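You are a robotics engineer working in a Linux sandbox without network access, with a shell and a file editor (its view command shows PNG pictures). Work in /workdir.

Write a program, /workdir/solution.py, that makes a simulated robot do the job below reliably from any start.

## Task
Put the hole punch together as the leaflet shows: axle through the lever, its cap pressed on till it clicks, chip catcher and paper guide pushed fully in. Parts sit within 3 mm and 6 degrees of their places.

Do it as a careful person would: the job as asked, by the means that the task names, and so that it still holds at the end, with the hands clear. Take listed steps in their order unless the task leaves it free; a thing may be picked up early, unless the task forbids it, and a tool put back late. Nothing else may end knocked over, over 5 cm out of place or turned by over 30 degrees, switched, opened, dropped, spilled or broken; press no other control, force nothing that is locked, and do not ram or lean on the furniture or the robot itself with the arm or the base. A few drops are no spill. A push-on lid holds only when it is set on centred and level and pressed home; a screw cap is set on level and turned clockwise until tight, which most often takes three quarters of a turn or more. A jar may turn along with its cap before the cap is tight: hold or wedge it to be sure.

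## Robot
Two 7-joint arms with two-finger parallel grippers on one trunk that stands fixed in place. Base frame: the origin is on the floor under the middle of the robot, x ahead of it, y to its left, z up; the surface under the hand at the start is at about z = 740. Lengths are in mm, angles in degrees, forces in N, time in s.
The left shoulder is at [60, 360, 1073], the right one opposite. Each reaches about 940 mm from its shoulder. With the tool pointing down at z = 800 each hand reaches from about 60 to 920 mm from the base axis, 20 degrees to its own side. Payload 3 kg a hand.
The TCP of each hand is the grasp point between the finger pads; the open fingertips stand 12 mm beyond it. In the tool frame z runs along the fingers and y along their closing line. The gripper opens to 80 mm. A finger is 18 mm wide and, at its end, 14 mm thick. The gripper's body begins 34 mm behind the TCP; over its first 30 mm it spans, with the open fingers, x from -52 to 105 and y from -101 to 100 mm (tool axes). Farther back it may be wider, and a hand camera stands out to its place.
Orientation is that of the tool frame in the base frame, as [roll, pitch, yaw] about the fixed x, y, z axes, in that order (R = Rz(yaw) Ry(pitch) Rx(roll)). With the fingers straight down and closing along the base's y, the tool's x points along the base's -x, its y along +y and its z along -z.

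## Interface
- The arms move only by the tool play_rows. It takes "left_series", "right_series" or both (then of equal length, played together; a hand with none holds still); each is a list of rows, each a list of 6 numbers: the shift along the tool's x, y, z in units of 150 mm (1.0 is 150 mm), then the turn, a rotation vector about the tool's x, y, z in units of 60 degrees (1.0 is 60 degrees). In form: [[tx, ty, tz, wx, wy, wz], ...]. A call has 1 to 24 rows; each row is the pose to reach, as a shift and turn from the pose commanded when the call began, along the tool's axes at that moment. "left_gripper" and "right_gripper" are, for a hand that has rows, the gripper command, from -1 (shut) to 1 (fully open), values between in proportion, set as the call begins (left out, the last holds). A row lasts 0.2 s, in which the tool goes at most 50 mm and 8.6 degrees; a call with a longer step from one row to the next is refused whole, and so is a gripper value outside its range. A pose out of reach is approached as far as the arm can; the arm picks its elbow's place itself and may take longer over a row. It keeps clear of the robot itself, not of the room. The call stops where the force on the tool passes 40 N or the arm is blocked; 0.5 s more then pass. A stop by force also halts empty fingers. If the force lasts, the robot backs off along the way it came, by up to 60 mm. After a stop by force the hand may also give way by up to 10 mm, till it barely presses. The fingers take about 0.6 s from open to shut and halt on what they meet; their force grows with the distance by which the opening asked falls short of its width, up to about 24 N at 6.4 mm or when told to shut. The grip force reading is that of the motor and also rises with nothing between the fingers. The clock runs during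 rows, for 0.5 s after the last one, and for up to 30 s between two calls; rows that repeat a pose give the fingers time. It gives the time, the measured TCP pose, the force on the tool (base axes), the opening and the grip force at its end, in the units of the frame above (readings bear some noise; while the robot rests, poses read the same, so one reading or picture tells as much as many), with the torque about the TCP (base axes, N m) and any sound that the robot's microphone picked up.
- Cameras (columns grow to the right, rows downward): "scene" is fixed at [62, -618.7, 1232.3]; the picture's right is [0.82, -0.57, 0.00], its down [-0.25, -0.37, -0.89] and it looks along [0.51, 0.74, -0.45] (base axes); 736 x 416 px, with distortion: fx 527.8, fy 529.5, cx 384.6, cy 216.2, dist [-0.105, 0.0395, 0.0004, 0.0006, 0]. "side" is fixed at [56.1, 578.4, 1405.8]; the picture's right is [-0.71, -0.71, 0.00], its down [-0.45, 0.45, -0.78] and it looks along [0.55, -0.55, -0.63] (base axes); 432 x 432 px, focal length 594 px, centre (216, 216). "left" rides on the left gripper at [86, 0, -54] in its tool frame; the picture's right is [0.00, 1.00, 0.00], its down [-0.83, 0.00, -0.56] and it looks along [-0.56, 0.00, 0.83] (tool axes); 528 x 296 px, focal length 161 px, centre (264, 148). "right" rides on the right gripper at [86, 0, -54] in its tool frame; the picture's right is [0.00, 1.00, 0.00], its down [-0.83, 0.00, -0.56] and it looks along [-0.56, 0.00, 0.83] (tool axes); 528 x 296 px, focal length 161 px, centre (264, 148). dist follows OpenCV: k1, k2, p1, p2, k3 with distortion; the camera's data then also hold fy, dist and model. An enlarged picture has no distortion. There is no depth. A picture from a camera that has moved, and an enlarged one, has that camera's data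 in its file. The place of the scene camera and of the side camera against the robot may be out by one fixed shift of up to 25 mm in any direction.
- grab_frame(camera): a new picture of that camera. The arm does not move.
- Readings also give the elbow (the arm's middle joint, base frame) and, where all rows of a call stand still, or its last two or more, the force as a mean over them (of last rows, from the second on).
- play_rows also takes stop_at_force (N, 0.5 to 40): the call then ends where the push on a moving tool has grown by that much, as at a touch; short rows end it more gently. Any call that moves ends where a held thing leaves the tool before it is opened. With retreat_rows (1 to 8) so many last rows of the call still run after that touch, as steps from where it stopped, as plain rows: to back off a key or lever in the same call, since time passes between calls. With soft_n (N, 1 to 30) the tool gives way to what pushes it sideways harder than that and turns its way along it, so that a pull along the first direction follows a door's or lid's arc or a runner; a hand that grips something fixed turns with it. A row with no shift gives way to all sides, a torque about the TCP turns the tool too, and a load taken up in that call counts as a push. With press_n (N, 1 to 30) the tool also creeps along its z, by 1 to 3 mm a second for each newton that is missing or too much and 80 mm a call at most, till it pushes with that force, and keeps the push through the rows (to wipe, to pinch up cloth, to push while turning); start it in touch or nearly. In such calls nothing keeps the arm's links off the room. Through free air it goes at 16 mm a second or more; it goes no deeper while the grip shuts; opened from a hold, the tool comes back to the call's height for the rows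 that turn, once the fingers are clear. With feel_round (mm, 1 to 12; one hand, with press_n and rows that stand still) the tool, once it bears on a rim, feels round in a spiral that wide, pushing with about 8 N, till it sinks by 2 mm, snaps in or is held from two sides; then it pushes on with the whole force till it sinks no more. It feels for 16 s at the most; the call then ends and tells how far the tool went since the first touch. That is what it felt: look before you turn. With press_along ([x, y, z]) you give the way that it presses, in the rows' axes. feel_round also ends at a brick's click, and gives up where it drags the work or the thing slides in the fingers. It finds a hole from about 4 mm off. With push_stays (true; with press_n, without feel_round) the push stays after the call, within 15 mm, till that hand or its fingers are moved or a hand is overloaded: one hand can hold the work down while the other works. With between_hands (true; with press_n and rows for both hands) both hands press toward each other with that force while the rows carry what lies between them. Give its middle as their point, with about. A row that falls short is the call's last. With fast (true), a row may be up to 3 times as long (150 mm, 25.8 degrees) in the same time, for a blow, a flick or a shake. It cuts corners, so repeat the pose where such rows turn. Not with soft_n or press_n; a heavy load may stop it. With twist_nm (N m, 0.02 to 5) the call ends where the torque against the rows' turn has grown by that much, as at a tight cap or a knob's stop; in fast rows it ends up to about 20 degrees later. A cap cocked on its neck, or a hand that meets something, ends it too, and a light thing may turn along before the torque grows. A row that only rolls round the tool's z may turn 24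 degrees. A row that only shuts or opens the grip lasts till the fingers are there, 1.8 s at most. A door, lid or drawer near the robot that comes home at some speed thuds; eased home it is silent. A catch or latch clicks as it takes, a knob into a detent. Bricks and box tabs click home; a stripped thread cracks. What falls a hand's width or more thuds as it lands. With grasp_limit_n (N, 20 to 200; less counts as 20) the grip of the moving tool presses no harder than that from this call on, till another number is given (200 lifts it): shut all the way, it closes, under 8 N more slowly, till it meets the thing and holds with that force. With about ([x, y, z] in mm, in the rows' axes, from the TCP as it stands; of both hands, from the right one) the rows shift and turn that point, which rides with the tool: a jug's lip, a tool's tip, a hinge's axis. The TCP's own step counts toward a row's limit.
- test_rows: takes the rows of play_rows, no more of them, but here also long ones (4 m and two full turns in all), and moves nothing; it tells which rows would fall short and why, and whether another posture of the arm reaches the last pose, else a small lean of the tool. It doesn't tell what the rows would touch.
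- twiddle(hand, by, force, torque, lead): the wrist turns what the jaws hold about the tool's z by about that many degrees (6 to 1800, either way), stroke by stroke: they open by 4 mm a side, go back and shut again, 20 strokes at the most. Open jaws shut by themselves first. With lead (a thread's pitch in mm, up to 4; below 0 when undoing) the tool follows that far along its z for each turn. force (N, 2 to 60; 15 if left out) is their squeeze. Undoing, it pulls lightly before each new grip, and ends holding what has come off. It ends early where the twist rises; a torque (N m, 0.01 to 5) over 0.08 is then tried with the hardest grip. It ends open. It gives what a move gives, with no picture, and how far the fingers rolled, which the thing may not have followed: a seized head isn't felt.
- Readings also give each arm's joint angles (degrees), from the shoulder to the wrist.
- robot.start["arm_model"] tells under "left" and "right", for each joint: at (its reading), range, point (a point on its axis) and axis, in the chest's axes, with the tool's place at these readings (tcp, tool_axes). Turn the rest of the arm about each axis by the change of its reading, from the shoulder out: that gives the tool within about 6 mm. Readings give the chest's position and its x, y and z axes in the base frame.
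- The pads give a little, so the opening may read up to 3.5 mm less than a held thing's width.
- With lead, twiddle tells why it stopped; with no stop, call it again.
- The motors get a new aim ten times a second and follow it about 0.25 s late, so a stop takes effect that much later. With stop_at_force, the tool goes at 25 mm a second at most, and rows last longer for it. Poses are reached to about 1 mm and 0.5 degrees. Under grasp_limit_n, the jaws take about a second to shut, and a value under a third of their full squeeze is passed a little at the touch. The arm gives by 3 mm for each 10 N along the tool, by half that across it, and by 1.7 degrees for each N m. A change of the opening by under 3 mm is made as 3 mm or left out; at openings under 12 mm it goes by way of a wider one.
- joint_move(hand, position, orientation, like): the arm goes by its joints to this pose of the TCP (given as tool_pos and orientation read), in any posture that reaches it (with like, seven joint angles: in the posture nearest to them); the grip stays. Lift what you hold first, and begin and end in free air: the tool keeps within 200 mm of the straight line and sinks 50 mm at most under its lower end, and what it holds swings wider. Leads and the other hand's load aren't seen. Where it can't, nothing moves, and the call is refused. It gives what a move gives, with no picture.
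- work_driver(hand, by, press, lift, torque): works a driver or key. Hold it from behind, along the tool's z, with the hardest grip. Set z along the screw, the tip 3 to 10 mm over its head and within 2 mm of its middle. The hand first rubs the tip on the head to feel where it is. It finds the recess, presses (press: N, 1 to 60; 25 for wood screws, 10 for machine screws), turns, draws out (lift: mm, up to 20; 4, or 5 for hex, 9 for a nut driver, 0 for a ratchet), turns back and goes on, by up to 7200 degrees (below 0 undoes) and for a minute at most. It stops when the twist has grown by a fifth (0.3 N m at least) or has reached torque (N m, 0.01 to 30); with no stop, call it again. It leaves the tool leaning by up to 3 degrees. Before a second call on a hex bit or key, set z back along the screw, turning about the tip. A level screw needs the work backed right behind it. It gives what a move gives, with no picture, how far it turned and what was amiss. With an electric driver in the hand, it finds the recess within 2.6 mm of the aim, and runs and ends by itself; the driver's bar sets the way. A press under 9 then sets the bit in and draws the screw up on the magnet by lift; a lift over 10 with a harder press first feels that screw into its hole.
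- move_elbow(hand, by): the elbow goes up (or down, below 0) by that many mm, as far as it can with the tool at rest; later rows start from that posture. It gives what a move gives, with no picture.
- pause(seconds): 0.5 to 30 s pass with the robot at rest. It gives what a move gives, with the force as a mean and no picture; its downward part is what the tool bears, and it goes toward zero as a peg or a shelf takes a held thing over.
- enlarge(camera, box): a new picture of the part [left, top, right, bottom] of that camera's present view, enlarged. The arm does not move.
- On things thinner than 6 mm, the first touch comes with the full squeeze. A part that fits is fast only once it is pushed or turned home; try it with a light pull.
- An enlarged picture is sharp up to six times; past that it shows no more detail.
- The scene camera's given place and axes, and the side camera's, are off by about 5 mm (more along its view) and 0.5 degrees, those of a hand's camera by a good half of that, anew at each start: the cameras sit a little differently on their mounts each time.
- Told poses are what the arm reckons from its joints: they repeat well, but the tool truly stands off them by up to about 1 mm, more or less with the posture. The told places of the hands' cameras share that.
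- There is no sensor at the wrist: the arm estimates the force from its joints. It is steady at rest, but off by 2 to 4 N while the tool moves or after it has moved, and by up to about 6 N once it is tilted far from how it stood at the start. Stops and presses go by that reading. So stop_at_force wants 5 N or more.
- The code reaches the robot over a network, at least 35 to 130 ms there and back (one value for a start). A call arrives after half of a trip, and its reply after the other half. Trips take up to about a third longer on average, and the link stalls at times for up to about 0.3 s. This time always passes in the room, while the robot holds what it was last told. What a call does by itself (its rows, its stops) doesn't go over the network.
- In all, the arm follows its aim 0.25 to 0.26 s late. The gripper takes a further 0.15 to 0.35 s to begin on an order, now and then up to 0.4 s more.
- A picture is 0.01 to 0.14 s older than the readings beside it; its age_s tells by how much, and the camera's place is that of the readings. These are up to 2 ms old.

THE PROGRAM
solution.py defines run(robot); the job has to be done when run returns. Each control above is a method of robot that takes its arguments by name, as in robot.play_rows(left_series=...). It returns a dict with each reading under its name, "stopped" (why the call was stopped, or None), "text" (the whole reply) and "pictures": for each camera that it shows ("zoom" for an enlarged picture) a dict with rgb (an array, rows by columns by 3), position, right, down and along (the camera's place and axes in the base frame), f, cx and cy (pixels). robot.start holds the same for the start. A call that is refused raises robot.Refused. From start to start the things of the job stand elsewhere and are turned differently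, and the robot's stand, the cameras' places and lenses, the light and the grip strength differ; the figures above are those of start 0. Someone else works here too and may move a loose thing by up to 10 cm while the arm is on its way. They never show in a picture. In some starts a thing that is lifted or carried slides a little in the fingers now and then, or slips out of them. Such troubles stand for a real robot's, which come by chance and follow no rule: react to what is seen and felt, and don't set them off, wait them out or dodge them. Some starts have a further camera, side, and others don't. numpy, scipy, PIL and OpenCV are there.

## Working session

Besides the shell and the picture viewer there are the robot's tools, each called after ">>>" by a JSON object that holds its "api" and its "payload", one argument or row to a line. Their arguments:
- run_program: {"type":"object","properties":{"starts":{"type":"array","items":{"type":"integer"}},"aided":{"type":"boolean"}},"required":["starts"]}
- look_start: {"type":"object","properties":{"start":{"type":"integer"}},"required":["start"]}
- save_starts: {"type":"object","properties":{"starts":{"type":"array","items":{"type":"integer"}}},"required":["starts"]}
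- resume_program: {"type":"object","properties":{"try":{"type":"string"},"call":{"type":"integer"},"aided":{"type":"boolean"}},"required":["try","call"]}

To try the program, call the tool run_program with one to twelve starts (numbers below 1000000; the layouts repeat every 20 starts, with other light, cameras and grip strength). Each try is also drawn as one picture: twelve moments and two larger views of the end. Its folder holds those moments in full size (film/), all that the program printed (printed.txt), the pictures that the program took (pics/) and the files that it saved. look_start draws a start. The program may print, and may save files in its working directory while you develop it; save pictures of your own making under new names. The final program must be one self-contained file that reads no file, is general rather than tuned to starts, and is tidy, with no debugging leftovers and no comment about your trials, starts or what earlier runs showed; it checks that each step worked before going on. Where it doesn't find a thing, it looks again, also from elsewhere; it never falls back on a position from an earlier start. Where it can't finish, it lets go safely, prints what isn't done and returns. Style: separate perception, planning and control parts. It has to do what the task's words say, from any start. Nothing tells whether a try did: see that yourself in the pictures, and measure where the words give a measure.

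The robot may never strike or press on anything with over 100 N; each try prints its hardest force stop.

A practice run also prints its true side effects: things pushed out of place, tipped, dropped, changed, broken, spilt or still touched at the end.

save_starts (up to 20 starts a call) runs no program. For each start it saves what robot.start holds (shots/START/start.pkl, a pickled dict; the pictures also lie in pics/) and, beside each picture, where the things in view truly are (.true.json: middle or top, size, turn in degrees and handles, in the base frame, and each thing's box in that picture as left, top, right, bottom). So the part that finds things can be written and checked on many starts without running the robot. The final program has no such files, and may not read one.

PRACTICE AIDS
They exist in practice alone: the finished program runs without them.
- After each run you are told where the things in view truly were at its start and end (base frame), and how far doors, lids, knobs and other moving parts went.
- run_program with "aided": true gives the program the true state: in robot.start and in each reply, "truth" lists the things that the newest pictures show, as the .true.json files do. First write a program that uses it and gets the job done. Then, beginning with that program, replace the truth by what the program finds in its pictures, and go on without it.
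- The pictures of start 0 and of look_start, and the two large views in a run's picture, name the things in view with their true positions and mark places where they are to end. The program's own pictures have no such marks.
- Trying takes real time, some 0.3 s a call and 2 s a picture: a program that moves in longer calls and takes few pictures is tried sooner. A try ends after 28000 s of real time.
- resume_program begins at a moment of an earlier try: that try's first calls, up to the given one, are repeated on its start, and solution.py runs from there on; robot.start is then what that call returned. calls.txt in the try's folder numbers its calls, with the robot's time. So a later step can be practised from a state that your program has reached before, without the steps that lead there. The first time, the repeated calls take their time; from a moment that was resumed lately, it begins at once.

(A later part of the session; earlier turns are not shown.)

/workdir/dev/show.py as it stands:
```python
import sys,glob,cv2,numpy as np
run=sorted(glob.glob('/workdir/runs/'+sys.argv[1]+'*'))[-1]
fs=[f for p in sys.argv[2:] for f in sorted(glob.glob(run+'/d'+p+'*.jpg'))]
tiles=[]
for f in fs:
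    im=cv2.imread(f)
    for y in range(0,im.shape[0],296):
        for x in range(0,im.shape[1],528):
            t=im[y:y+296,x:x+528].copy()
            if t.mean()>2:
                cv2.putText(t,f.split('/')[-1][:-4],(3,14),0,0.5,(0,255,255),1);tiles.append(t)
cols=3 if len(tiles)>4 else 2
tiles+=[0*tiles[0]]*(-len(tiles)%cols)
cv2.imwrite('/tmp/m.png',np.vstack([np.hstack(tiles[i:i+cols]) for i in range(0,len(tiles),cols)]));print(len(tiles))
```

```bash
cd /workdir/runs; cut -c1-230 012_start2/trace.txt | grep -v -e 'share frame' -e face; for s in 1 11 17; do echo == $s; grep -v '^ \|^$\|^Trace' 012_start$s/trace.txt | tail -9 | cut -c1-260; done
```

```text
[8|8] mount left [ 2.3   1.23  2.49  0.05  0.05 -0.16]
[16|18] mount right [ 2.87  0.71  3.52  0.05  0.07 -0.11]
[38|72] survey [630.51  34.17 747.95   0.     0.    -0.24] lever[660 235 770] 0.54 catcher[ 464 -140  760] 0.35 guide[505 306 762] 0.48 axle[ 705 -143  767] 0.36 pin[462  33 750] 0.52 pin[436 -23 748] 0.47 cap[ 579 -221  762] 0.47
[45|105] inspect spring True [588.85 133.05 756.49] axis [ 0.01 -0.01  1.  ] share 0.58
[45|109] plan spring right 0.6 [589 133 764] lean11@-92 yaw90 -> [645  -6 810] lean11@18 yaw-162 g[17.75  0.    0.  ] short 0
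[49|122]   share spring 0.36 [590.72 134.89 746.74 -69.16 -68.73 -69.25]
[54|127]   shut right 13.6 31.6
[59|145]   call left {} stopped: None ['left hand out of reach, approached as far as the arm can: row 11 (row 11: the arm would meet the other arm; short by 31.0 mm and 3.0 degrees)'] [490.9  77.5 987.6] F [-2.3 -0.1  1.2] Fo [-2.
[59|145]    angles [ 41.3  -5.5  -9.5 147.1 -22.6  15.5  32. ] [   3.5   43.2   29.8  102.2  -40.6   33.6 -140.7] gap 52.242199597172714
[63|156]   share spring 0.26 in hand [-3.36  0.19 15.87  0.32 -0.01 -0.95]
[63|157] measure dframe [-0.32 -0.1   0.65  0.09  0.07 -0.04] dload [ 2.27  0.05 -0.96 -0.44 -7.26 -0.09] part [ 15.18 -40.14  66.06   0.12   0.05   0.99]
[66|161]   reach left [-0.21 -0.18 -0.56  0.04 -0.28 -0.34] F [-1.3  2.2  0.5]
[69|166]   reach left [ 0.52  0.08 -0.32 -0.07 -0.28 -0.02] F [-0.8  0.6  1.1]
[71|168]   share spring 0.28 in hand [-3.01  0.3  14.69  0.28 -0.01 -0.96]
[71|168] measure dframe [-0.04  0.05  0.24 -0.01  0.   -0.  ] dload [-0.32  0.11 -1.31 -0.01  2.41  0.03] part [ 15.37 -40.18  54.04  -0.04  -0.01   1.  ]
[75|173]   call right {'stop_at_force': 7} stopped: stopped in row 4 (right hand): the force on the tool changed by as much as was asked; the commanded pose now lies on the row's line, as far along as the tool got [] [643.9  -6.3 
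[84|197] inspect spring True [669.   129.81 756.48] axis [-0.   -0.01  1.  ] share 0.44
[84|202] plan spring left 0.9 [669 134 767] lean10@-90 yaw90 -> [642  75 812] lean11@-18 yaw162 g[19.75  0.    4.  ] short 0
[88|213]   share spring 0.27 [669.27 132.84 746.73 -68.68 -68.72 -69.69]
[92|218]   shut left 13.6 31.0
[101|249]   share spring 0.36 in hand [ 2.82  0.03 18.15  0.21  0.01 -0.98]
[101|249] measure dframe [-1.52  0.7   0.21  0.02  0.08 -0.05] dload [ 3.02  0.26 -2.    0.64 -0.79  0.41] part [18.53 38.52 66.48  0.01 -0.02  1.  ]
[104|253]   reach left [ 0.58 -0.52 -0.16  0.12  0.05  0.01] F [ 0.7 -0.1  1.2]
[108|258]   share spring 0.25 in hand [ 1.48  0.37 17.34  0.29  0.01 -0.96]
[108|258] measure dframe [-0.07 -0.02 -0.13  0.01  0.01 -0.01] dload [ 0.27  0.22 -0.99 -0.32 -5.05  0.25] part [13.14 40.11 53.21  0.08 -0.02  1.  ]
[111|263]   reach left [-0.56 -0.14  0.65 -0.04 -0.08  0.04] F [ 1.2 -1.4  1.5]
[120|285] inspect pin True [462.5   32.85 749.8 ] axis [-0.88  0.46 -0.1 ] share 0.51
[120|287] plan pin right 3.0 [441  44 757] lean50@-28 yaw152 -> [635  75 821] lean45@-0 yaw-0 g[47.1  0.   9. ] short 0
[125|300]   share pin 0.49 [484.7   21.78 752.07  -7.27   1.77 152.48]
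[129|304]   reach left [ 0.23 -0.6  -0.59 -0.35 -0.16 -0.04] F [-1.3  2.  -0.5]
[130|306]   shut right 14.4 30.7
[139|338]   share pin 0.41 in hand [27.38  0.79 39.07 -0.72 -0.01 -0.7 ]
[139|338] measure dframe [ 2.19 -0.49  0.94  0.09 -0.07  0.08] dload [-0.09  0.08 -0.23 -0.69  0.77  0.51] part [12.05 40.64 80.23  0.02 -0.02  1.  ]
[147|346]   share pin 0.36 in hand [27.22  0.61 39.75 -0.7  -0.01 -0.72]
[147|346] measure dframe [ 0.05 -0.21  0.08  0.   -0.05 -0.03] dload [ 0.91  0.03 -0.05  0.15 -1.55 -0.23] part [15.85 40.02 68.62 -0.03  0.01  1.  ]
[153|355]   reach left [ 0.07 -0.89 -0.45 -0.12 -0.05  0.26] F [-1.   1.5 -0.1]
[155|357]   share pin 0.29 in hand [27.93  0.62 38.74 -0.72 -0.01 -0.7 ]
[155|357] measure dframe [-0.17  0.18  0.21  0.03  0.09 -0.06] dload [-0.46  0.02 -0.18 -0.01  1.71 -0.03] part [13.51 39.19 49.5   0.03 -0.    1.  ]
[159|364]   call right {'stop_at_force': 7} stopped: stopped in row 5 (right hand): the force on the tool changed by as much as was asked; the commanded pose now lies on the row's line, as far along as the tool got [] [636.9  74.8
[167|380] inspect pin True [435.7  -23.26 746.99] axis [-0.5  -0.85  0.13] share 0.52
[167|380] plan pin left 1.9 [426 -41 757] lean49@59 yaw-121 -> [639  -4 819] lean34@-18 yaw-18 g[45.1  0.   7. ] short 0
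[173|390]   share pin 0.54 [ 446.1    -2.79  743.94   -7.63   -4.39 -119.99]
[177|393]   shut left 14.4 30.6
[185|410]   share pin 0.39 in hand [18.39  0.12 41.78 -0.56 -0.   -0.83]
[185|410] measure dframe [-0.37  0.13  0.7  -0.01  0.03 -0.02] dload [-1.09  0.06  0.51 -0.1   0.34 -0.03] part [ 16.44 -40.55  80.02   0.    -0.     1.  ]
[193|416]   share pin 0.41 in hand [18.12  0.07 41.92 -0.55 -0.   -0.84]
[193|416] measure dframe [-0.1   0.11 -0.2   0.07  0.02  0.08] dload [ 0.3  -0.08 -0.1   0.02 -0.77  0.14] part [ 15.25 -39.96  69.11  -0.01   0.     1.  ]
[201|424]   share pin 0.41 in hand [18.53  0.2  41.98 -0.56 -0.01 -0.83]
[201|424] measure dframe [ 0.28  0.24  0.27  0.02 -0.02 -0.05] dload [-0.08 -0.03  0.27 -0.16  0.68  0.16] part [ 14.91 -40.35  48.82   0.01  -0.     1.  ]
[204|429]   reach left [ 0.07  0.72  1.06  0.02 -0.26 -0.07] F [ 1.1 -1.9  1. ]
[213|453] inspect lever False [663.2  234.15 762.15] axis [ 0.04  1.   -0.03] share 0.24
[232|489] survey [628.93  34.05 747.95   0.     0.    -0.2 ] lever[660 235 770] 0.53 catcher[ 464 -140  761] 0.35 guide[505 305 762] 0.45 axle[ 705 -142  766] 0.35 cap[ 579 -220  762] 0.44
[238|511] inspect lever False [666.52 235.07 760.12] axis [ 0.01  1.   -0.01] share 0.23
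[257|546] survey [628.85  34.02 747.95   0.     0.    -0.22] lever[660 235 770] 0.52 catcher[ 464 -140  761] 0.36 guide[504 306 762] 0.49 axle[ 705 -143  766] 0.35 cap[ 579 -221  762] 0.50
[263|568] inspect lever True [662.92 234.2  763.62] axis [ 0.03  1.   -0.05] share 0.30
[263|568] plan lever left 0.6 [663 239 766] lean4@-134 yaw-92 -> [618  34 839] lean0@-0 yaw-0 g[68.16  0.   12.12] short 0
[266|574]   share lever 0.25 [655.9  165.16 756.8   -0.16   4.08  87.79]
[268|577]   call left {'stop_at_force': 8} stopped: stopped in row 2 (left hand): the force on the tool changed by as much as was asked; the commanded pose now lies on the row's line, as far along as the tool got [] [660.8 233.8 7
[268|577]   reach left [ -0.81   1.01 -19.44  -0.27  -0.15  -0.21] F [1.  0.8 1.9]
[268|577] SETBACK the fingers met something at the lever
[268|577] Traceback (most recent call last):
  File "solution.py", line 1951, in run
    try: _run(robot)
         ~~~~^^^^^^^
  File "solution.py", line 1871, in run
    assembly.fit(kind)
    ~~~~~~~~~~~~^^^^^^
  File "solution.py", line 1860, in fit
    self.pick(thing, plan)
    ~~~~~~~~~^^^^^^^^^^^^^
  File "solution.py", line 1764, in pick
    raise Setback(f"the fingers met something at the {thing.kind}")
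<run_path>.Setback: the fingers met something at the lever

== 1
[59|154]   face right [774 -64 980] lean28@120 yaw120
[60|156]   share frame 0.38 [678.81  34.69 748.21  -0.15  -0.06   0.  ]
[60|156]   share spring 0.15 in hand [-2.35  0.25 12.12  0.17 -0.   -0.99]
[60|156] measure dframe [-0.77  1.66 -0.02 -0.15 -0.06  0.  ] dload [ 0.61  0.19 -5.38 -0.19  1.64 -0.03] part [15.08 38.53 69.43 -0.02  0.    1.  ]
[62|160]   call left {'stop_at_force': 8} stopped: stopped in row 4 (left hand): the force on the tool changed by as much as was asked; the commanded pose now lies on the row's line, as far along as the tool got [] [694.4  75.1 813.8] F [ 2.2 -1.2  2.3] Fo [-1
[62|160]   reach left [ 0.38 -0.21 -0.69 -0.16  0.08 -0.03] F [ 2.2 -1.2  2.3]
[62|160] SETBACK the spring does not go in
[62|160] Traceback (most recent call last):
<run_path>.Setback: the spring does not go in
== 11
[106|261] measure dframe [-0.13  0.23 -0.03  0.13  0.14  0.03] dload [-0.05 -0.07  0.3  -0.5   1.86 -0.23] part [15.23 39.59 52.1  -0.03  0.01  1.  ]
[109|265]   reach left [ 0.69  0.49 -0.36 -0.03 -0.02 -0.  ] F [ 0.7 -0.7 -1.5]
[115|281]   face left [443 120 843] lean2@-0 yaw180
[118|289]   face left [446 124 844] lean13@-20 yaw-20
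[119|291] inspect pin True [457.65 120.12 745.77] axis [-0.11 -0.99  0.13] share 0.54
[119|301] plan pin None
[119|301] SETBACK the pin cannot be gripped
[119|301] Traceback (most recent call last):
<run_path>.Setback: the pin cannot be gripped
== 17
[254|519] survey [631.22  34.95 747.88   0.     0.    -0.04] lever[666 207 770] 0.52 catcher[541 -88 761] 0.45 guide[472 234 761] 0.51 axle[ 706 -141  766] 0.34 cap[ 580 -219  762] 0.46
[257|537]   face left [654 198 869] lean2@40 yaw-140
[260|543]   face left [654 208 868] lean13@-1 yaw-0
[261|544] inspect lever False [659.2  205.63 760.93] axis [ 0.5  -0.87 -0.02] share 0.21
[279|562]   share frame 0.45 [631.34  35.16 747.86  -0.01  -0.    -0.1 ]
[279|574] survey [631.34  35.16 747.88   0.     0.    -0.1 ] lever[666 208 770] 0.53 catcher[541 -88 761] 0.46 guide[472 235 761] 0.50 axle[ 706 -141  765] 0.36 cap[ 580 -219  762] 0.52
[279|574] SETBACK no lever is to be found
[279|574] Traceback (most recent call last):
<run_path>.Setback: no lever is to be found
```

```bash
cd /workdir/dev; python3 show.py 012_start2 063 101 139 185
```

```text
12
```

View /tmp/m.png

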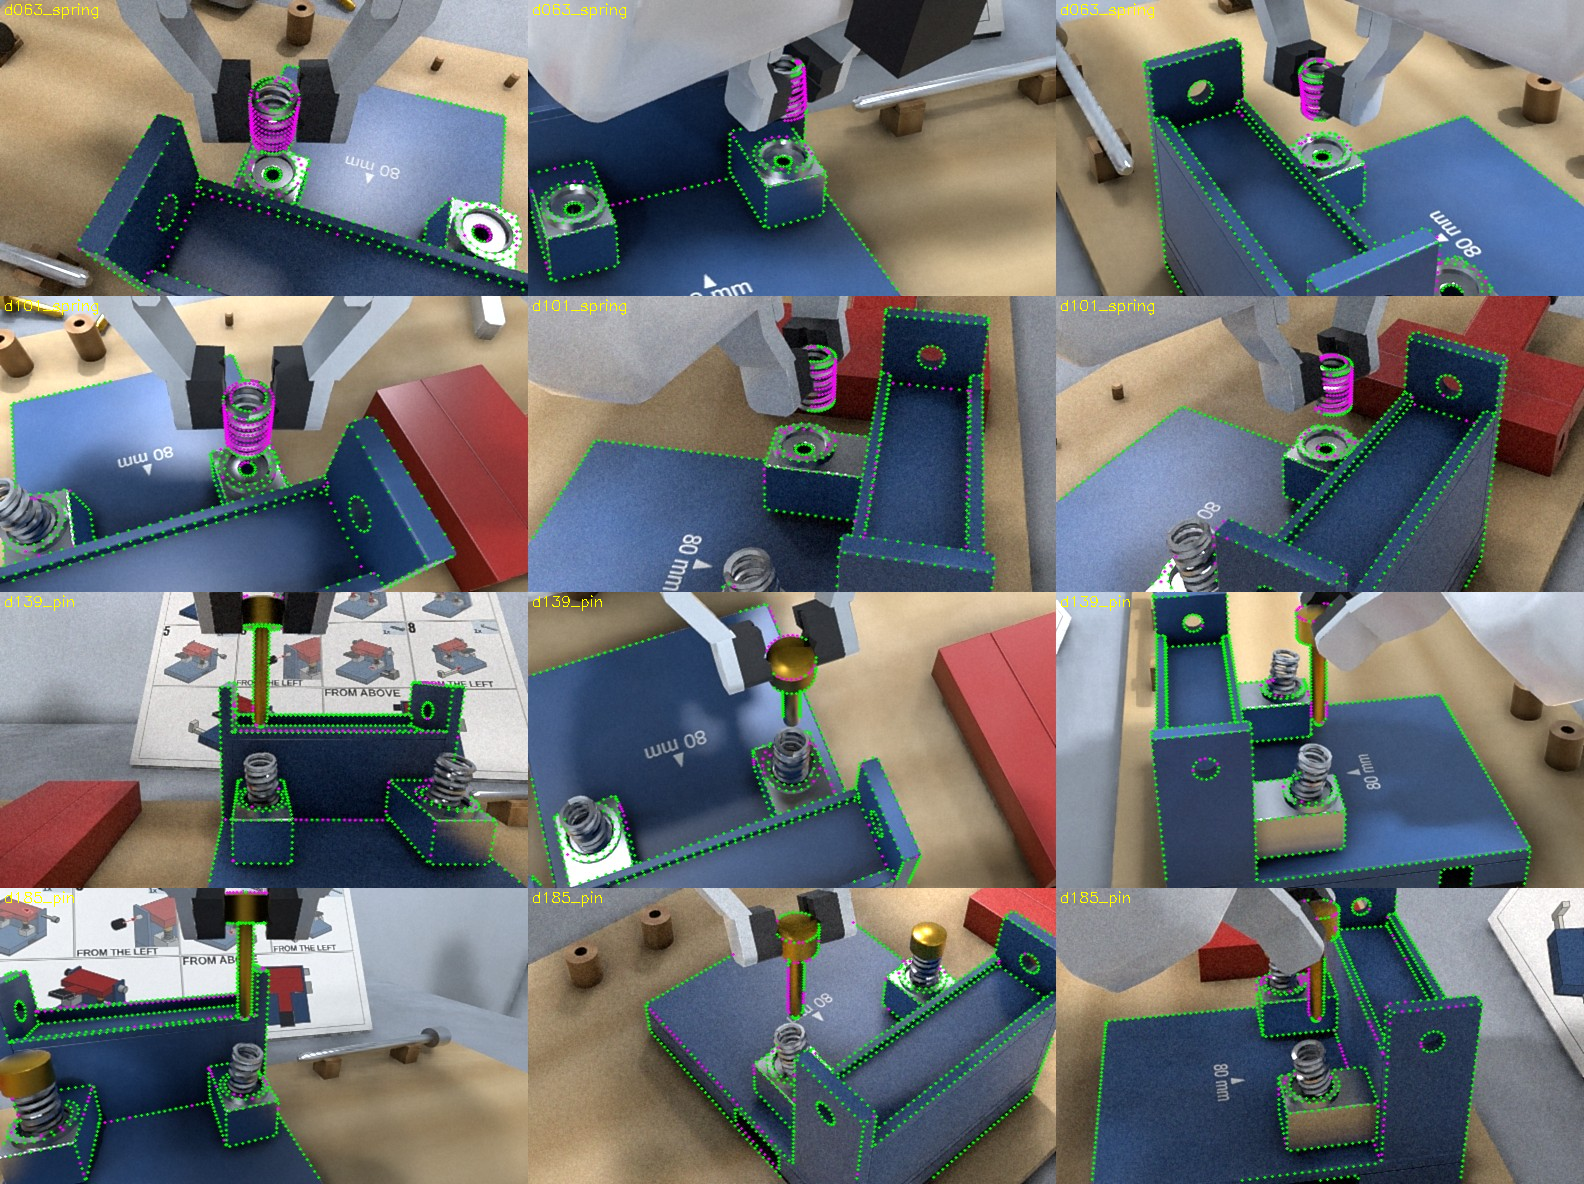

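```bash
cd /workdir; ls dev dev/src; wc -l dev/src/*.py; ls runs | tail -20
```

```text
dev:
base0.py
build.py
cam.py
dbg.py
dimfit.py
ed.py
lib.py
mkdata.py
mont.py
p1.py
p2.py
parts_dev.py
scene22.pkl
scene23.pkl
scene25.pkl
scene26.pkl
scene32.pkl
scene34.pkl
scene35.pkl
scene36.pkl
scene37.pkl
scene38.pkl
show.py
src
src_bak1
survey.pkl
t1.py
t10.py
t11.py
t12.py
t2.py
t3.py
t4.py
t5.py
t6.py
t7.py
t8.py
t9.py

dev/src:
00_geometry.py
10_shapes.py
12_parts.py
20_edges.py
21_camera.py
22_scene.py
24_search.py
30_kinematics.py
32_clearance.py
34_grasps.py
36_routes.py
40_arm.py
50_cell.py
60_job.py
  104 dev/src/00_geometry.py
  150 dev/src/10_shapes.py
  154 dev/src/12_parts.py
  328 dev/src/20_edges.py
   58 dev/src/21_camera.py
   87 dev/src/22_scene.py
  233 dev/src/24_search.py
   81 dev/src/30_kinematics.py
   80 dev/src/32_clearance.py
  159 dev/src/34_grasps.py
   65 dev/src/36_routes.py
  100 dev/src/40_arm.py
  124 dev/src/50_cell.py
  150 dev/src/60_job.py
 1873 total
005_start0
006_start0
007_start0
008_start0
009_start22
009_start23
009_start25
009_start26
009_start32
009_start34
009_start35
009_start36
009_start37
009_start38
010_start5
011_start1
012_start1
012_start11
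012_start17
012_start2
```

```bash
cd /workdir/dev; cat src/00_geometry.py src/10_shapes.py src/12_parts.py
```

```text
"""Assembles a two-hole punch with two arms.

The file has five parts: geometry, shapes, perception, planning and control, followed by the job's steps.
Lengths are in mm and angles in degrees; a pose is a 4 x 4 matrix.
"""
import copy
import functools
import itertools

import cv2
import numpy as np
from scipy.spatial.transform import Rotation

# ======================================================================================================================
# Geometry
# ======================================================================================================================

X, Y, Z = np.eye(3)


def unit(v):
    v = np.asarray(v, float)
    return v / np.maximum(np.linalg.norm(v, axis=-1, keepdims=True), 1e-12)


def pose(position=(0, 0, 0), rotation=None):
    result = np.eye(4)
    result[:3, 3] = position
    if rotation is not None:
        result[:3, :3] = rotation
    return result


def turn(axis, degrees):
    """The pose that turns about an axis through the origin."""
    return pose(rotation=Rotation.from_rotvec(unit(axis) * degrees, degrees=True).as_matrix())


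def nudge(six):
    """The pose given by a shift and a rotation vector."""
    return pose(six[:3], Rotation.from_rotvec(np.array(six[3:], float), degrees=True).as_matrix())


def rotation_vector(rotation):
    return Rotation.from_matrix(rotation).as_rotvec(degrees=True)


def as_six(transform):
    return np.r_[transform[:3, 3], rotation_vector(transform[:3, :3])]


def inverse(transform):
    rotation = transform[:3, :3].T
    return pose(-rotation @ transform[:3, 3], rotation)


def apply(transform, points):
    return np.asarray(points, float) @ transform[:3, :3].T + transform[:3, 3]


def shifted(transform, shift):
    """The pose moved along the base's axes."""
    return pose(shift) @ transform


def gap(a, b):
    """Distance and angle between two poses."""
    six = as_six(inverse(a) @ b)
    return np.linalg.norm(six[:3]), np.linalg.norm(six[3:])


def angle_between(a, b):
    return np.degrees(np.arccos(np.clip(unit(a) @ unit(b), -1, 1)))


def across(axis):
    """Two unit vectors that make a right-handed frame with the axis."""
    first = unit(np.cross(Z if abs(unit(axis)[2]) < 0.9 else Y, axis))
    return first, np.cross(unit(axis), first)


def along(position, axis):
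    """A pose whose z is the given axis."""
    return pose(position, np.column_stack([*across(axis), unit(axis)]))


def hand_pose(position, yaw=0.0, tilt=0.0):
    """A tool pose: straight down, tilted away from the camera's side, then turned about the vertical."""
    return pose(position) @ turn(Z, yaw) @ turn(Y, 180 - tilt)


def lean_and_yaw(tool):
    """Splits a tool's rotation into a lean from straight down (a rotation vector) and a turn about the vertical."""
    lean = unit(np.cross(-Z, tool[:3, 2])) * angle_between(-Z, tool[:3, 2])
    forward = -nudge(np.r_[0, 0, 0, -lean])[:3, :3] @ tool[:3, 0]
    return lean, np.degrees(np.arctan2(forward[1], forward[0]))


def between(start, end, step=40.0, degrees=7.5):
    """Poses along the straight way from start (left out) to end."""
    six = as_six(inverse(start) @ end)
    count = max(1, int(np.ceil(max(np.linalg.norm(six[:3]) / step, np.linalg.norm(six[3:]) / degrees))))
    return [start @ nudge(six * i / count) for i in range(1, count + 1)]


# ======================================================================================================================
# Shapes
# ======================================================================================================================

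class Shape:
    """A union of convex solids, with points sampled on its edges (for vision) and on its skin (for clearance)."""

    FACETS = 12

    def __init__(self, spacing=2.5, shiny=False, detail=4.0):
        """`detail` is the finest resolution, in pixels a mm, at which the real thing's edges are like the shape's."""
        self.spacing, self.shiny, self.detail = spacing, shiny, detail
        self.solids, self.rings, self.samples, self.creases, self.stripes = [], [], [], [], []

    def count(self, length, spacing=None):
        return max(2, int(length / (spacing or self.spacing) + 0.637))

    def line(self, a, b, radii=(0, 0)):
        """A straight edge; with radii, one side of the outline of a round body about that line."""
        a, b = np.array(a, float), np.array(b, float)
        n = self.count(np.linalg.norm(b - a))
        t = (np.arange(n)[:, None] + 0.5) / n
        self.samples.append(np.hstack([a + t * (b - a), np.tile(unit(b - a), (n, 1)),
                                       radii[0] + t * (radii[1] - radii[0])]))

    def outline(self, corners):
        for a, b in zip(corners, np.roll(corners, 1, axis=0)):
            self.line(a, b)

    def circle(self, centre, axis, radius):
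        u, v = across(axis)
        n = max(16, self.count(2 * np.pi * radius))
        t = np.arange(n)[:, None] * 2 * np.pi / n
        self.samples.append(np.hstack([centre + radius * (np.cos(t) * u + np.sin(t) * v),
                                       np.cos(t) * v - np.sin(t) * u, np.zeros((n, 1))]))

    def stripe(self, centre, axis, radius):
        """A circle that stands for a texture of edges, whose exact places are not known."""
        self.circle(centre, axis, radius)
        self.stripes.append(self.samples.pop())

    def loft(self, near, far, edges=True):
        """The convex solid between two polygons with equally many corners."""
        near, far = np.array(near, float), np.array(far, float)
        near_next, far_next = np.roll(near, 1, axis=0), np.roll(far, 1, axis=0)
        normals = np.vstack([np.cross(far_next - near, far - near_next),
                             np.cross(near[1] - near[0], near[2] - near[1]), np.cross(far[1] - far[0], far[2] - far[1])])
        anchors = np.vstack([near, near[0], far[0]])
        middle = (near.mean(axis=0) + far.mean(axis=0)) / 2
        normals = unit(normals) * np.sign(np.sum(normals * (anchors - middle), axis=1))[:, None]
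        planes = np.column_stack([normals, -np.sum(normals * anchors, axis=1)])
        self.solids.append(planes[np.arange(self.FACETS + 2) % len(planes)])
        self.rings.append((near, far))
        if edges:
            first = len(self.samples)
            self.outline(near)
            self.outline(far)
            for a, b in zip(near, far):
                self.line(a, b)
            self.creases += self.samples[first:]
            del self.samples[first:]

    def box(self, x, y, z, edges=True):
        rings = [[(x[0], y[0], h), (x[1], y[0], h), (x[1], y[1], h), (x[0], y[1], h)] for h in z]
        self.loft(*rings, edges)

    def round(self, a, b, radius, end_radius=None, rims=(True, True), edges=True):
        """A cylinder or cone from a to b."""
        a, b = np.array(a, float), np.array(b, float)
        radii = np.array([radius, end_radius or radius])
        u, v = across(b - a)
        t = np.arange(self.FACETS)[:, None] * 2 * np.pi / self.FACETS
        ring = np.cos(t) * u + np.sin(t) * v
        self.loft(a + radii[0] * ring, b + radii[1] * ring, edges=False)
        if edges:
            self.line(a, b, radii)
            self.line(a, b, -radii)
            for centre, r, wanted in zip((a, b), radii, rims):
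                if wanted:
                    self.circle(centre, b - a, r)

    def finish(self):
        """Packs the shape into arrays; edges where two solids join flush are left out."""
        self.planes = np.array(self.solids).reshape(-1, self.FACETS + 2, 4)
        samples = [np.zeros((0, 7))] + self.samples
        if self.creases:
            creases = np.vstack(self.creases)
            u = unit(np.cross(creases[:, 3:6], (0.31, 0.17, 0.93)))
            v = np.cross(creases[:, 3:6], u)
            turns = np.arange(24) * np.pi / 12
            inside = sum(self.distance(creases[:, :3] + 0.4 * (np.cos(t) * u + np.sin(t) * v)) < 1e-3 for t in turns)
            samples.append(creases[(inside != 12) & (inside < 24)])
        self.sharp = sum(map(len, samples))
        samples = np.vstack(samples + self.stripes)
        self.points, self.tangents, self.radii = samples[:, :3], samples[:, 3:6], samples[:, 6]
        if self.rings:
            self.corners = np.vstack([np.vstack(ring) for ring in self.rings])
            self.middle = (self.corners.min(axis=0) + self.corners.max(axis=0)) / 2
            self.extent = np.linalg.norm(self.corners - self.middle, axis=1).max()
        return self

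    def distance(self, points):
        """A lower bound of each point's distance from the shape, below zero inside it."""
        return (self.planes[..., :3] @ points.T + self.planes[..., 3:]).max(axis=1).min(axis=0)

    def heights(self, points, inset):
        """The height of the upright solids that each point lies over by more than the inset."""
        tops = np.array([max(near[:, 2].max(), far[:, 2].max()) for near, far in self.rings])
        walls = np.abs(self.planes[..., 2:3]) < 0.1
        over = np.where(walls, self.planes[..., :2] @ points[:, :2].T + self.planes[..., 3:], -np.inf).max(axis=1) < -inset
        return np.where(over, tops[:, None], -np.inf).max(axis=0)

    def hides(self, points, eye):
        """Whether the shape lies between each point and the eye."""
        if not len(self.planes):
            return np.zeros(len(points), bool)
        start = self.planes[..., :3] @ points.T + self.planes[..., 3:] + 0.25
        rate = self.planes[..., :3] @ (eye - points).T
        crossing = -start / np.where(np.abs(rate) < 1e-9, 1e-9, rate)
        enter = np.where(rate <= -1e-9, crossing, 0).max(axis=1)
        leave = np.where(rate > -1e-9, crossing, 1).min(axis=1)
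        return (np.maximum(enter, 0) < np.minimum(leave, 1)).any(axis=0)

    def edge_points(self, eye, chosen=slice(None)):
        """The edge samples as they appear from the eye: those on round bodies move out to the outline."""
        points, tangents, radii = self.points[chosen], self.tangents[chosen], self.radii[chosen, None]
        offset = eye - points
        offset -= tangents * np.sum(offset * tangents, axis=1, keepdims=True)
        cosine = np.minimum(np.abs(radii) / np.maximum(np.linalg.norm(offset, axis=1, keepdims=True), 1e-6), 1)
        toward = unit(offset)
        return points + np.abs(radii) * cosine * toward + radii * np.sqrt(1 - cosine ** 2) * np.cross(tangents, toward)

    @functools.cache
    def skin(self, spacing=4.0):
        """Points spread over the surface, without the ends of round bodies."""
        patches = []
        for near, far in self.rings:
            patches += [(near[i - 1], near[i], far[i - 1], far[i]) for i in range(len(near))]
            if len(near) == 4:
                patches += [ring[[0, 1, 3, 2]] for ring in (near, far)]
        points = []
        for a, b, c, d in patches:
            s = np.linspace(0, 1, self.count(max(np.linalg.norm(b - a), np.linalg.norm(d - c)), spacing) + 1)
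            t = np.linspace(0, 1, self.count(max(np.linalg.norm(c - a), np.linalg.norm(d - b)), spacing) + 1)
            s, t = (m.reshape(-1, 1) for m in np.meshgrid(s, t))
            points.append((1 - t) * (a + s * (b - a)) + t * (c + s * (d - c)))
        points = np.vstack([self.corners] + points)
        return points[np.unique(np.round(points / (0.7 * spacing)), axis=0, return_index=True)[1]]


# The frame's origin is under its middle, with x toward its back. A loose part's x runs from its leading tip to the end
# by which it is held, and its z is up.

def section(x, half_width, bottom, top, lean=0.0):
    return [(x + lean, -half_width, bottom), (x + lean, half_width, bottom), (x, half_width, top), (x, -half_width, top)]


def frame_shape():
    shape = Shape(3.0)
    shape.box((-75, 75), (-61, 61), (0, 21.1))
    shape.box((40, 75), (-55, 55), (21.1, 67))
    shape.box((40, 43.2), (-55, 55), (67, 70.8))
    shape.box((71, 75), (-55, 55), (67, 73.6))
    for side in (-1, 1):
        shape.box((40, 75), (side * 55, side * 61), (21.1, 94))
        shape.box((2.9, 40), (side * 28.1, side * 52.1), (25, 44.6))
        shape.circle((57, side * 55, 79.1), Y, 4.6)
        shape.circle((57, side * 61, 79.1), Y, 4.6)
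        shape.circle((15, side * 40, 44.6), Z, 3.1)
        shape.circle((15, side * 40, 48), Z, 9)
        shape.circle((15, side * 40, 48), Z, 11.25)
    shape.outline([(-0.7, -61, 4), (30.7, -61, 4), (30.7, -61, 15.8), (-0.7, -61, 15.8)])
    shape.outline([(-50.3, 61, 4), (-36.5, 61, 4), (-36.5, 61, 15.7), (-50.3, 61, 15.7)])
    return shape.finish()


def headed_rod_shape(radius, length, head_radius, head_length, spacing):
    shape = Shape(spacing, shiny=True)
    shape.round((0, 0, 0), (2.7, 0, 0), 1.3, radius, rims=(True, False))
    shape.round((2.7, 0, 0), (length - head_length, 0, 0), radius, rims=(False, True))
    shape.round((length - head_length, 0, 0), (length, 0, 0), head_radius)
    return shape.finish()


def spring_shape():
    shape = Shape(1.2, detail=2.2)
    shape.round((1, 0, 0), (18.5, 0, 0), 6.85)
    for x, end in ((1, 0), (18.5, 19.5)):
        shape.round((x, 0, 0), (end, 0, 0), 6.7, 5.8, edges=False)
        shape.circle((end, 0, 0), X, 4.8)
    for x in np.linspace(3, 16.5, 7):
        shape.stripe((x, 0, 0), X, 6.85)
    return shape.finish()


def cap_shape():
    shape = Shape(1.2)
    shape.round((0, 0, 0), (16.8, 0, 0), 8.9, rims=(True, False))
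    shape.round((16.8, 0, 0), (17.8, 0, 0), 8.9, 7.8, rims=(False, True))
    shape.circle((0, 0, 0), X, 4.6)
    return shape.finish()


def lever_shape():
    shape = Shape(3.0)
    shape.box((-12.9, 12.9), (-53.9, 53.9), (-12, 11.6))
    shape.box((12.9, 52.1), (-53.9, 53.9), (-3.8, 11.6))
    shape.loft(section(52.1, 17, 0, 10), section(100.8, 17, 13.3, 22.2, 2.5))
    shape.loft(section(100.8, 18.3, 14.5, 22.4, 2.5), section(137, 18.3, 24, 31.8, 2.5))
    for side in (-1, 1):
        shape.circle((0, side * 53.9, 0), Y, 4.5)
    return shape.finish()


def catcher_shape():
    shape = Shape(2.5)
    shape.loft(section(0, 12.5, 2, 9), section(4, 15.3, 0, 11))
    shape.box((4, 5.5), (-15.3, 15.3), (0, 11))
    shape.box((5.5, 112.2), (-13.3, 13.3), (0, 2))
    shape.box((112.2, 115.2), (-15.3, 15.3), (0, 11))
    for side in (-1, 1):
        shape.box((5.5, 112.2), (side * 13.3, side * 15.3), (0, 11))
    shape.box((115.2, 131), (-15, 15), (-0.5, 25.7))
    return shape.finish()


def guide_shape():
    shape = Shape(2.5)
    shape.loft(section(0, 4.2, 2, 9), section(4.7, 6.55, 0, 10.8))
    shape.box((4.7, 131), (-6.55, 6.55), (0, 10.8))
    shape.box((131, 143.8), (-10.7, 10.7), (-0.5, 27.6))
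    return shape.finish()


def board_shape():
    """The kit's board with its pegs, bushings and rests."""
    shape = Shape(6.0)
    shape.box((-130, 130), (-290, 290), (-BOARD_THICKNESS, 0))
    for x, y in BUSHINGS:
        shape.round((x, y, 0), (x, y, 20), 9, edges=False)
    for y in (28.5, 76):
        shape.round((-100, y, 0), (-100, y, 7.5), 3, edges=False)
    shape.box((34, 101), (176.5, 186.5), (0, 7.5), edges=False)
    for y in (-129, -209):
        shape.box((96, 113), (y - 7, y + 7), (0, 14.3), edges=False)
    shape.box((-33.5, -6.5), (-261.3, -247.6), (0, 5), edges=False)
    for x in (-33.5, -10.5):
        shape.box((x, x + 4), (-261.3, -247.6), (5, 8), edges=False)
    return shape.finish()


def leaflet_shape():
    """The leaning card, with its origin at the middle of its foot."""
    shape = Shape(12.0)
    shape.loft(section(0, 211, 0, 262, 0) + np.outer((0, 0, 151, 151), X), section(190, 211, 0, 262), edges=False)
    shape.outline(shape.rings[0][0] + 4 * Z)
    return shape.finish()


@functools.cache
def fingers_shape(opening):
    shape = Shape()
    for side in (-1, 1):
        shape.box((-9, 9), side * (opening / 2 + np.array([0, 14])), (-7, 12), edges=False)
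        shape.box((-11, 11), side * (opening / 2 + np.array([5, 27])), (-34, -7), edges=False)
    return shape.finish()


def palm_shape():
    """The gripper's body and the wrist, in the tool's frame."""
    shape = Shape()
    shape.box((-20, 20), (-102, 102), (-60, -34), edges=False)
    shape.box((-20, 28), (-102, 102), (-110, -60), edges=False)
    shape.box((-52, -20), (-18, 18), (-86, -47), edges=False)
    shape.round((0, 0, -110), (0, 0, -265), 46, 60, edges=False)
    return shape.finish()


def camera_shape():
    shape = Shape()
    shape.box((76, 110), (-12, 12), (-82, -48), edges=False)
    shape.box((28, 90), (-8, 8), (-100, -74), edges=False)
    return shape.finish()


BOARD_THICKNESS = 8.0
BUSHINGS = ((-100, -19.3), (-100, -66.5))

SHAPES = {
    "board": board_shape(),
    "leaflet": leaflet_shape(),
    "palm": palm_shape(),
    "camera": camera_shape(),
    "frame": frame_shape(),
    "spring": spring_shape(),
    "pin": headed_rod_shape(2.95, 48, 7.85, 9.8, 1.5),
    "lever": lever_shape(),
    "axle": headed_rod_shape(4.0, 147.3, 8.95, 14.3, 2.0),
    "cap": cap_shape(),
    "catcher": catcher_shape(),
    "guide": guide_shape(),
}
```

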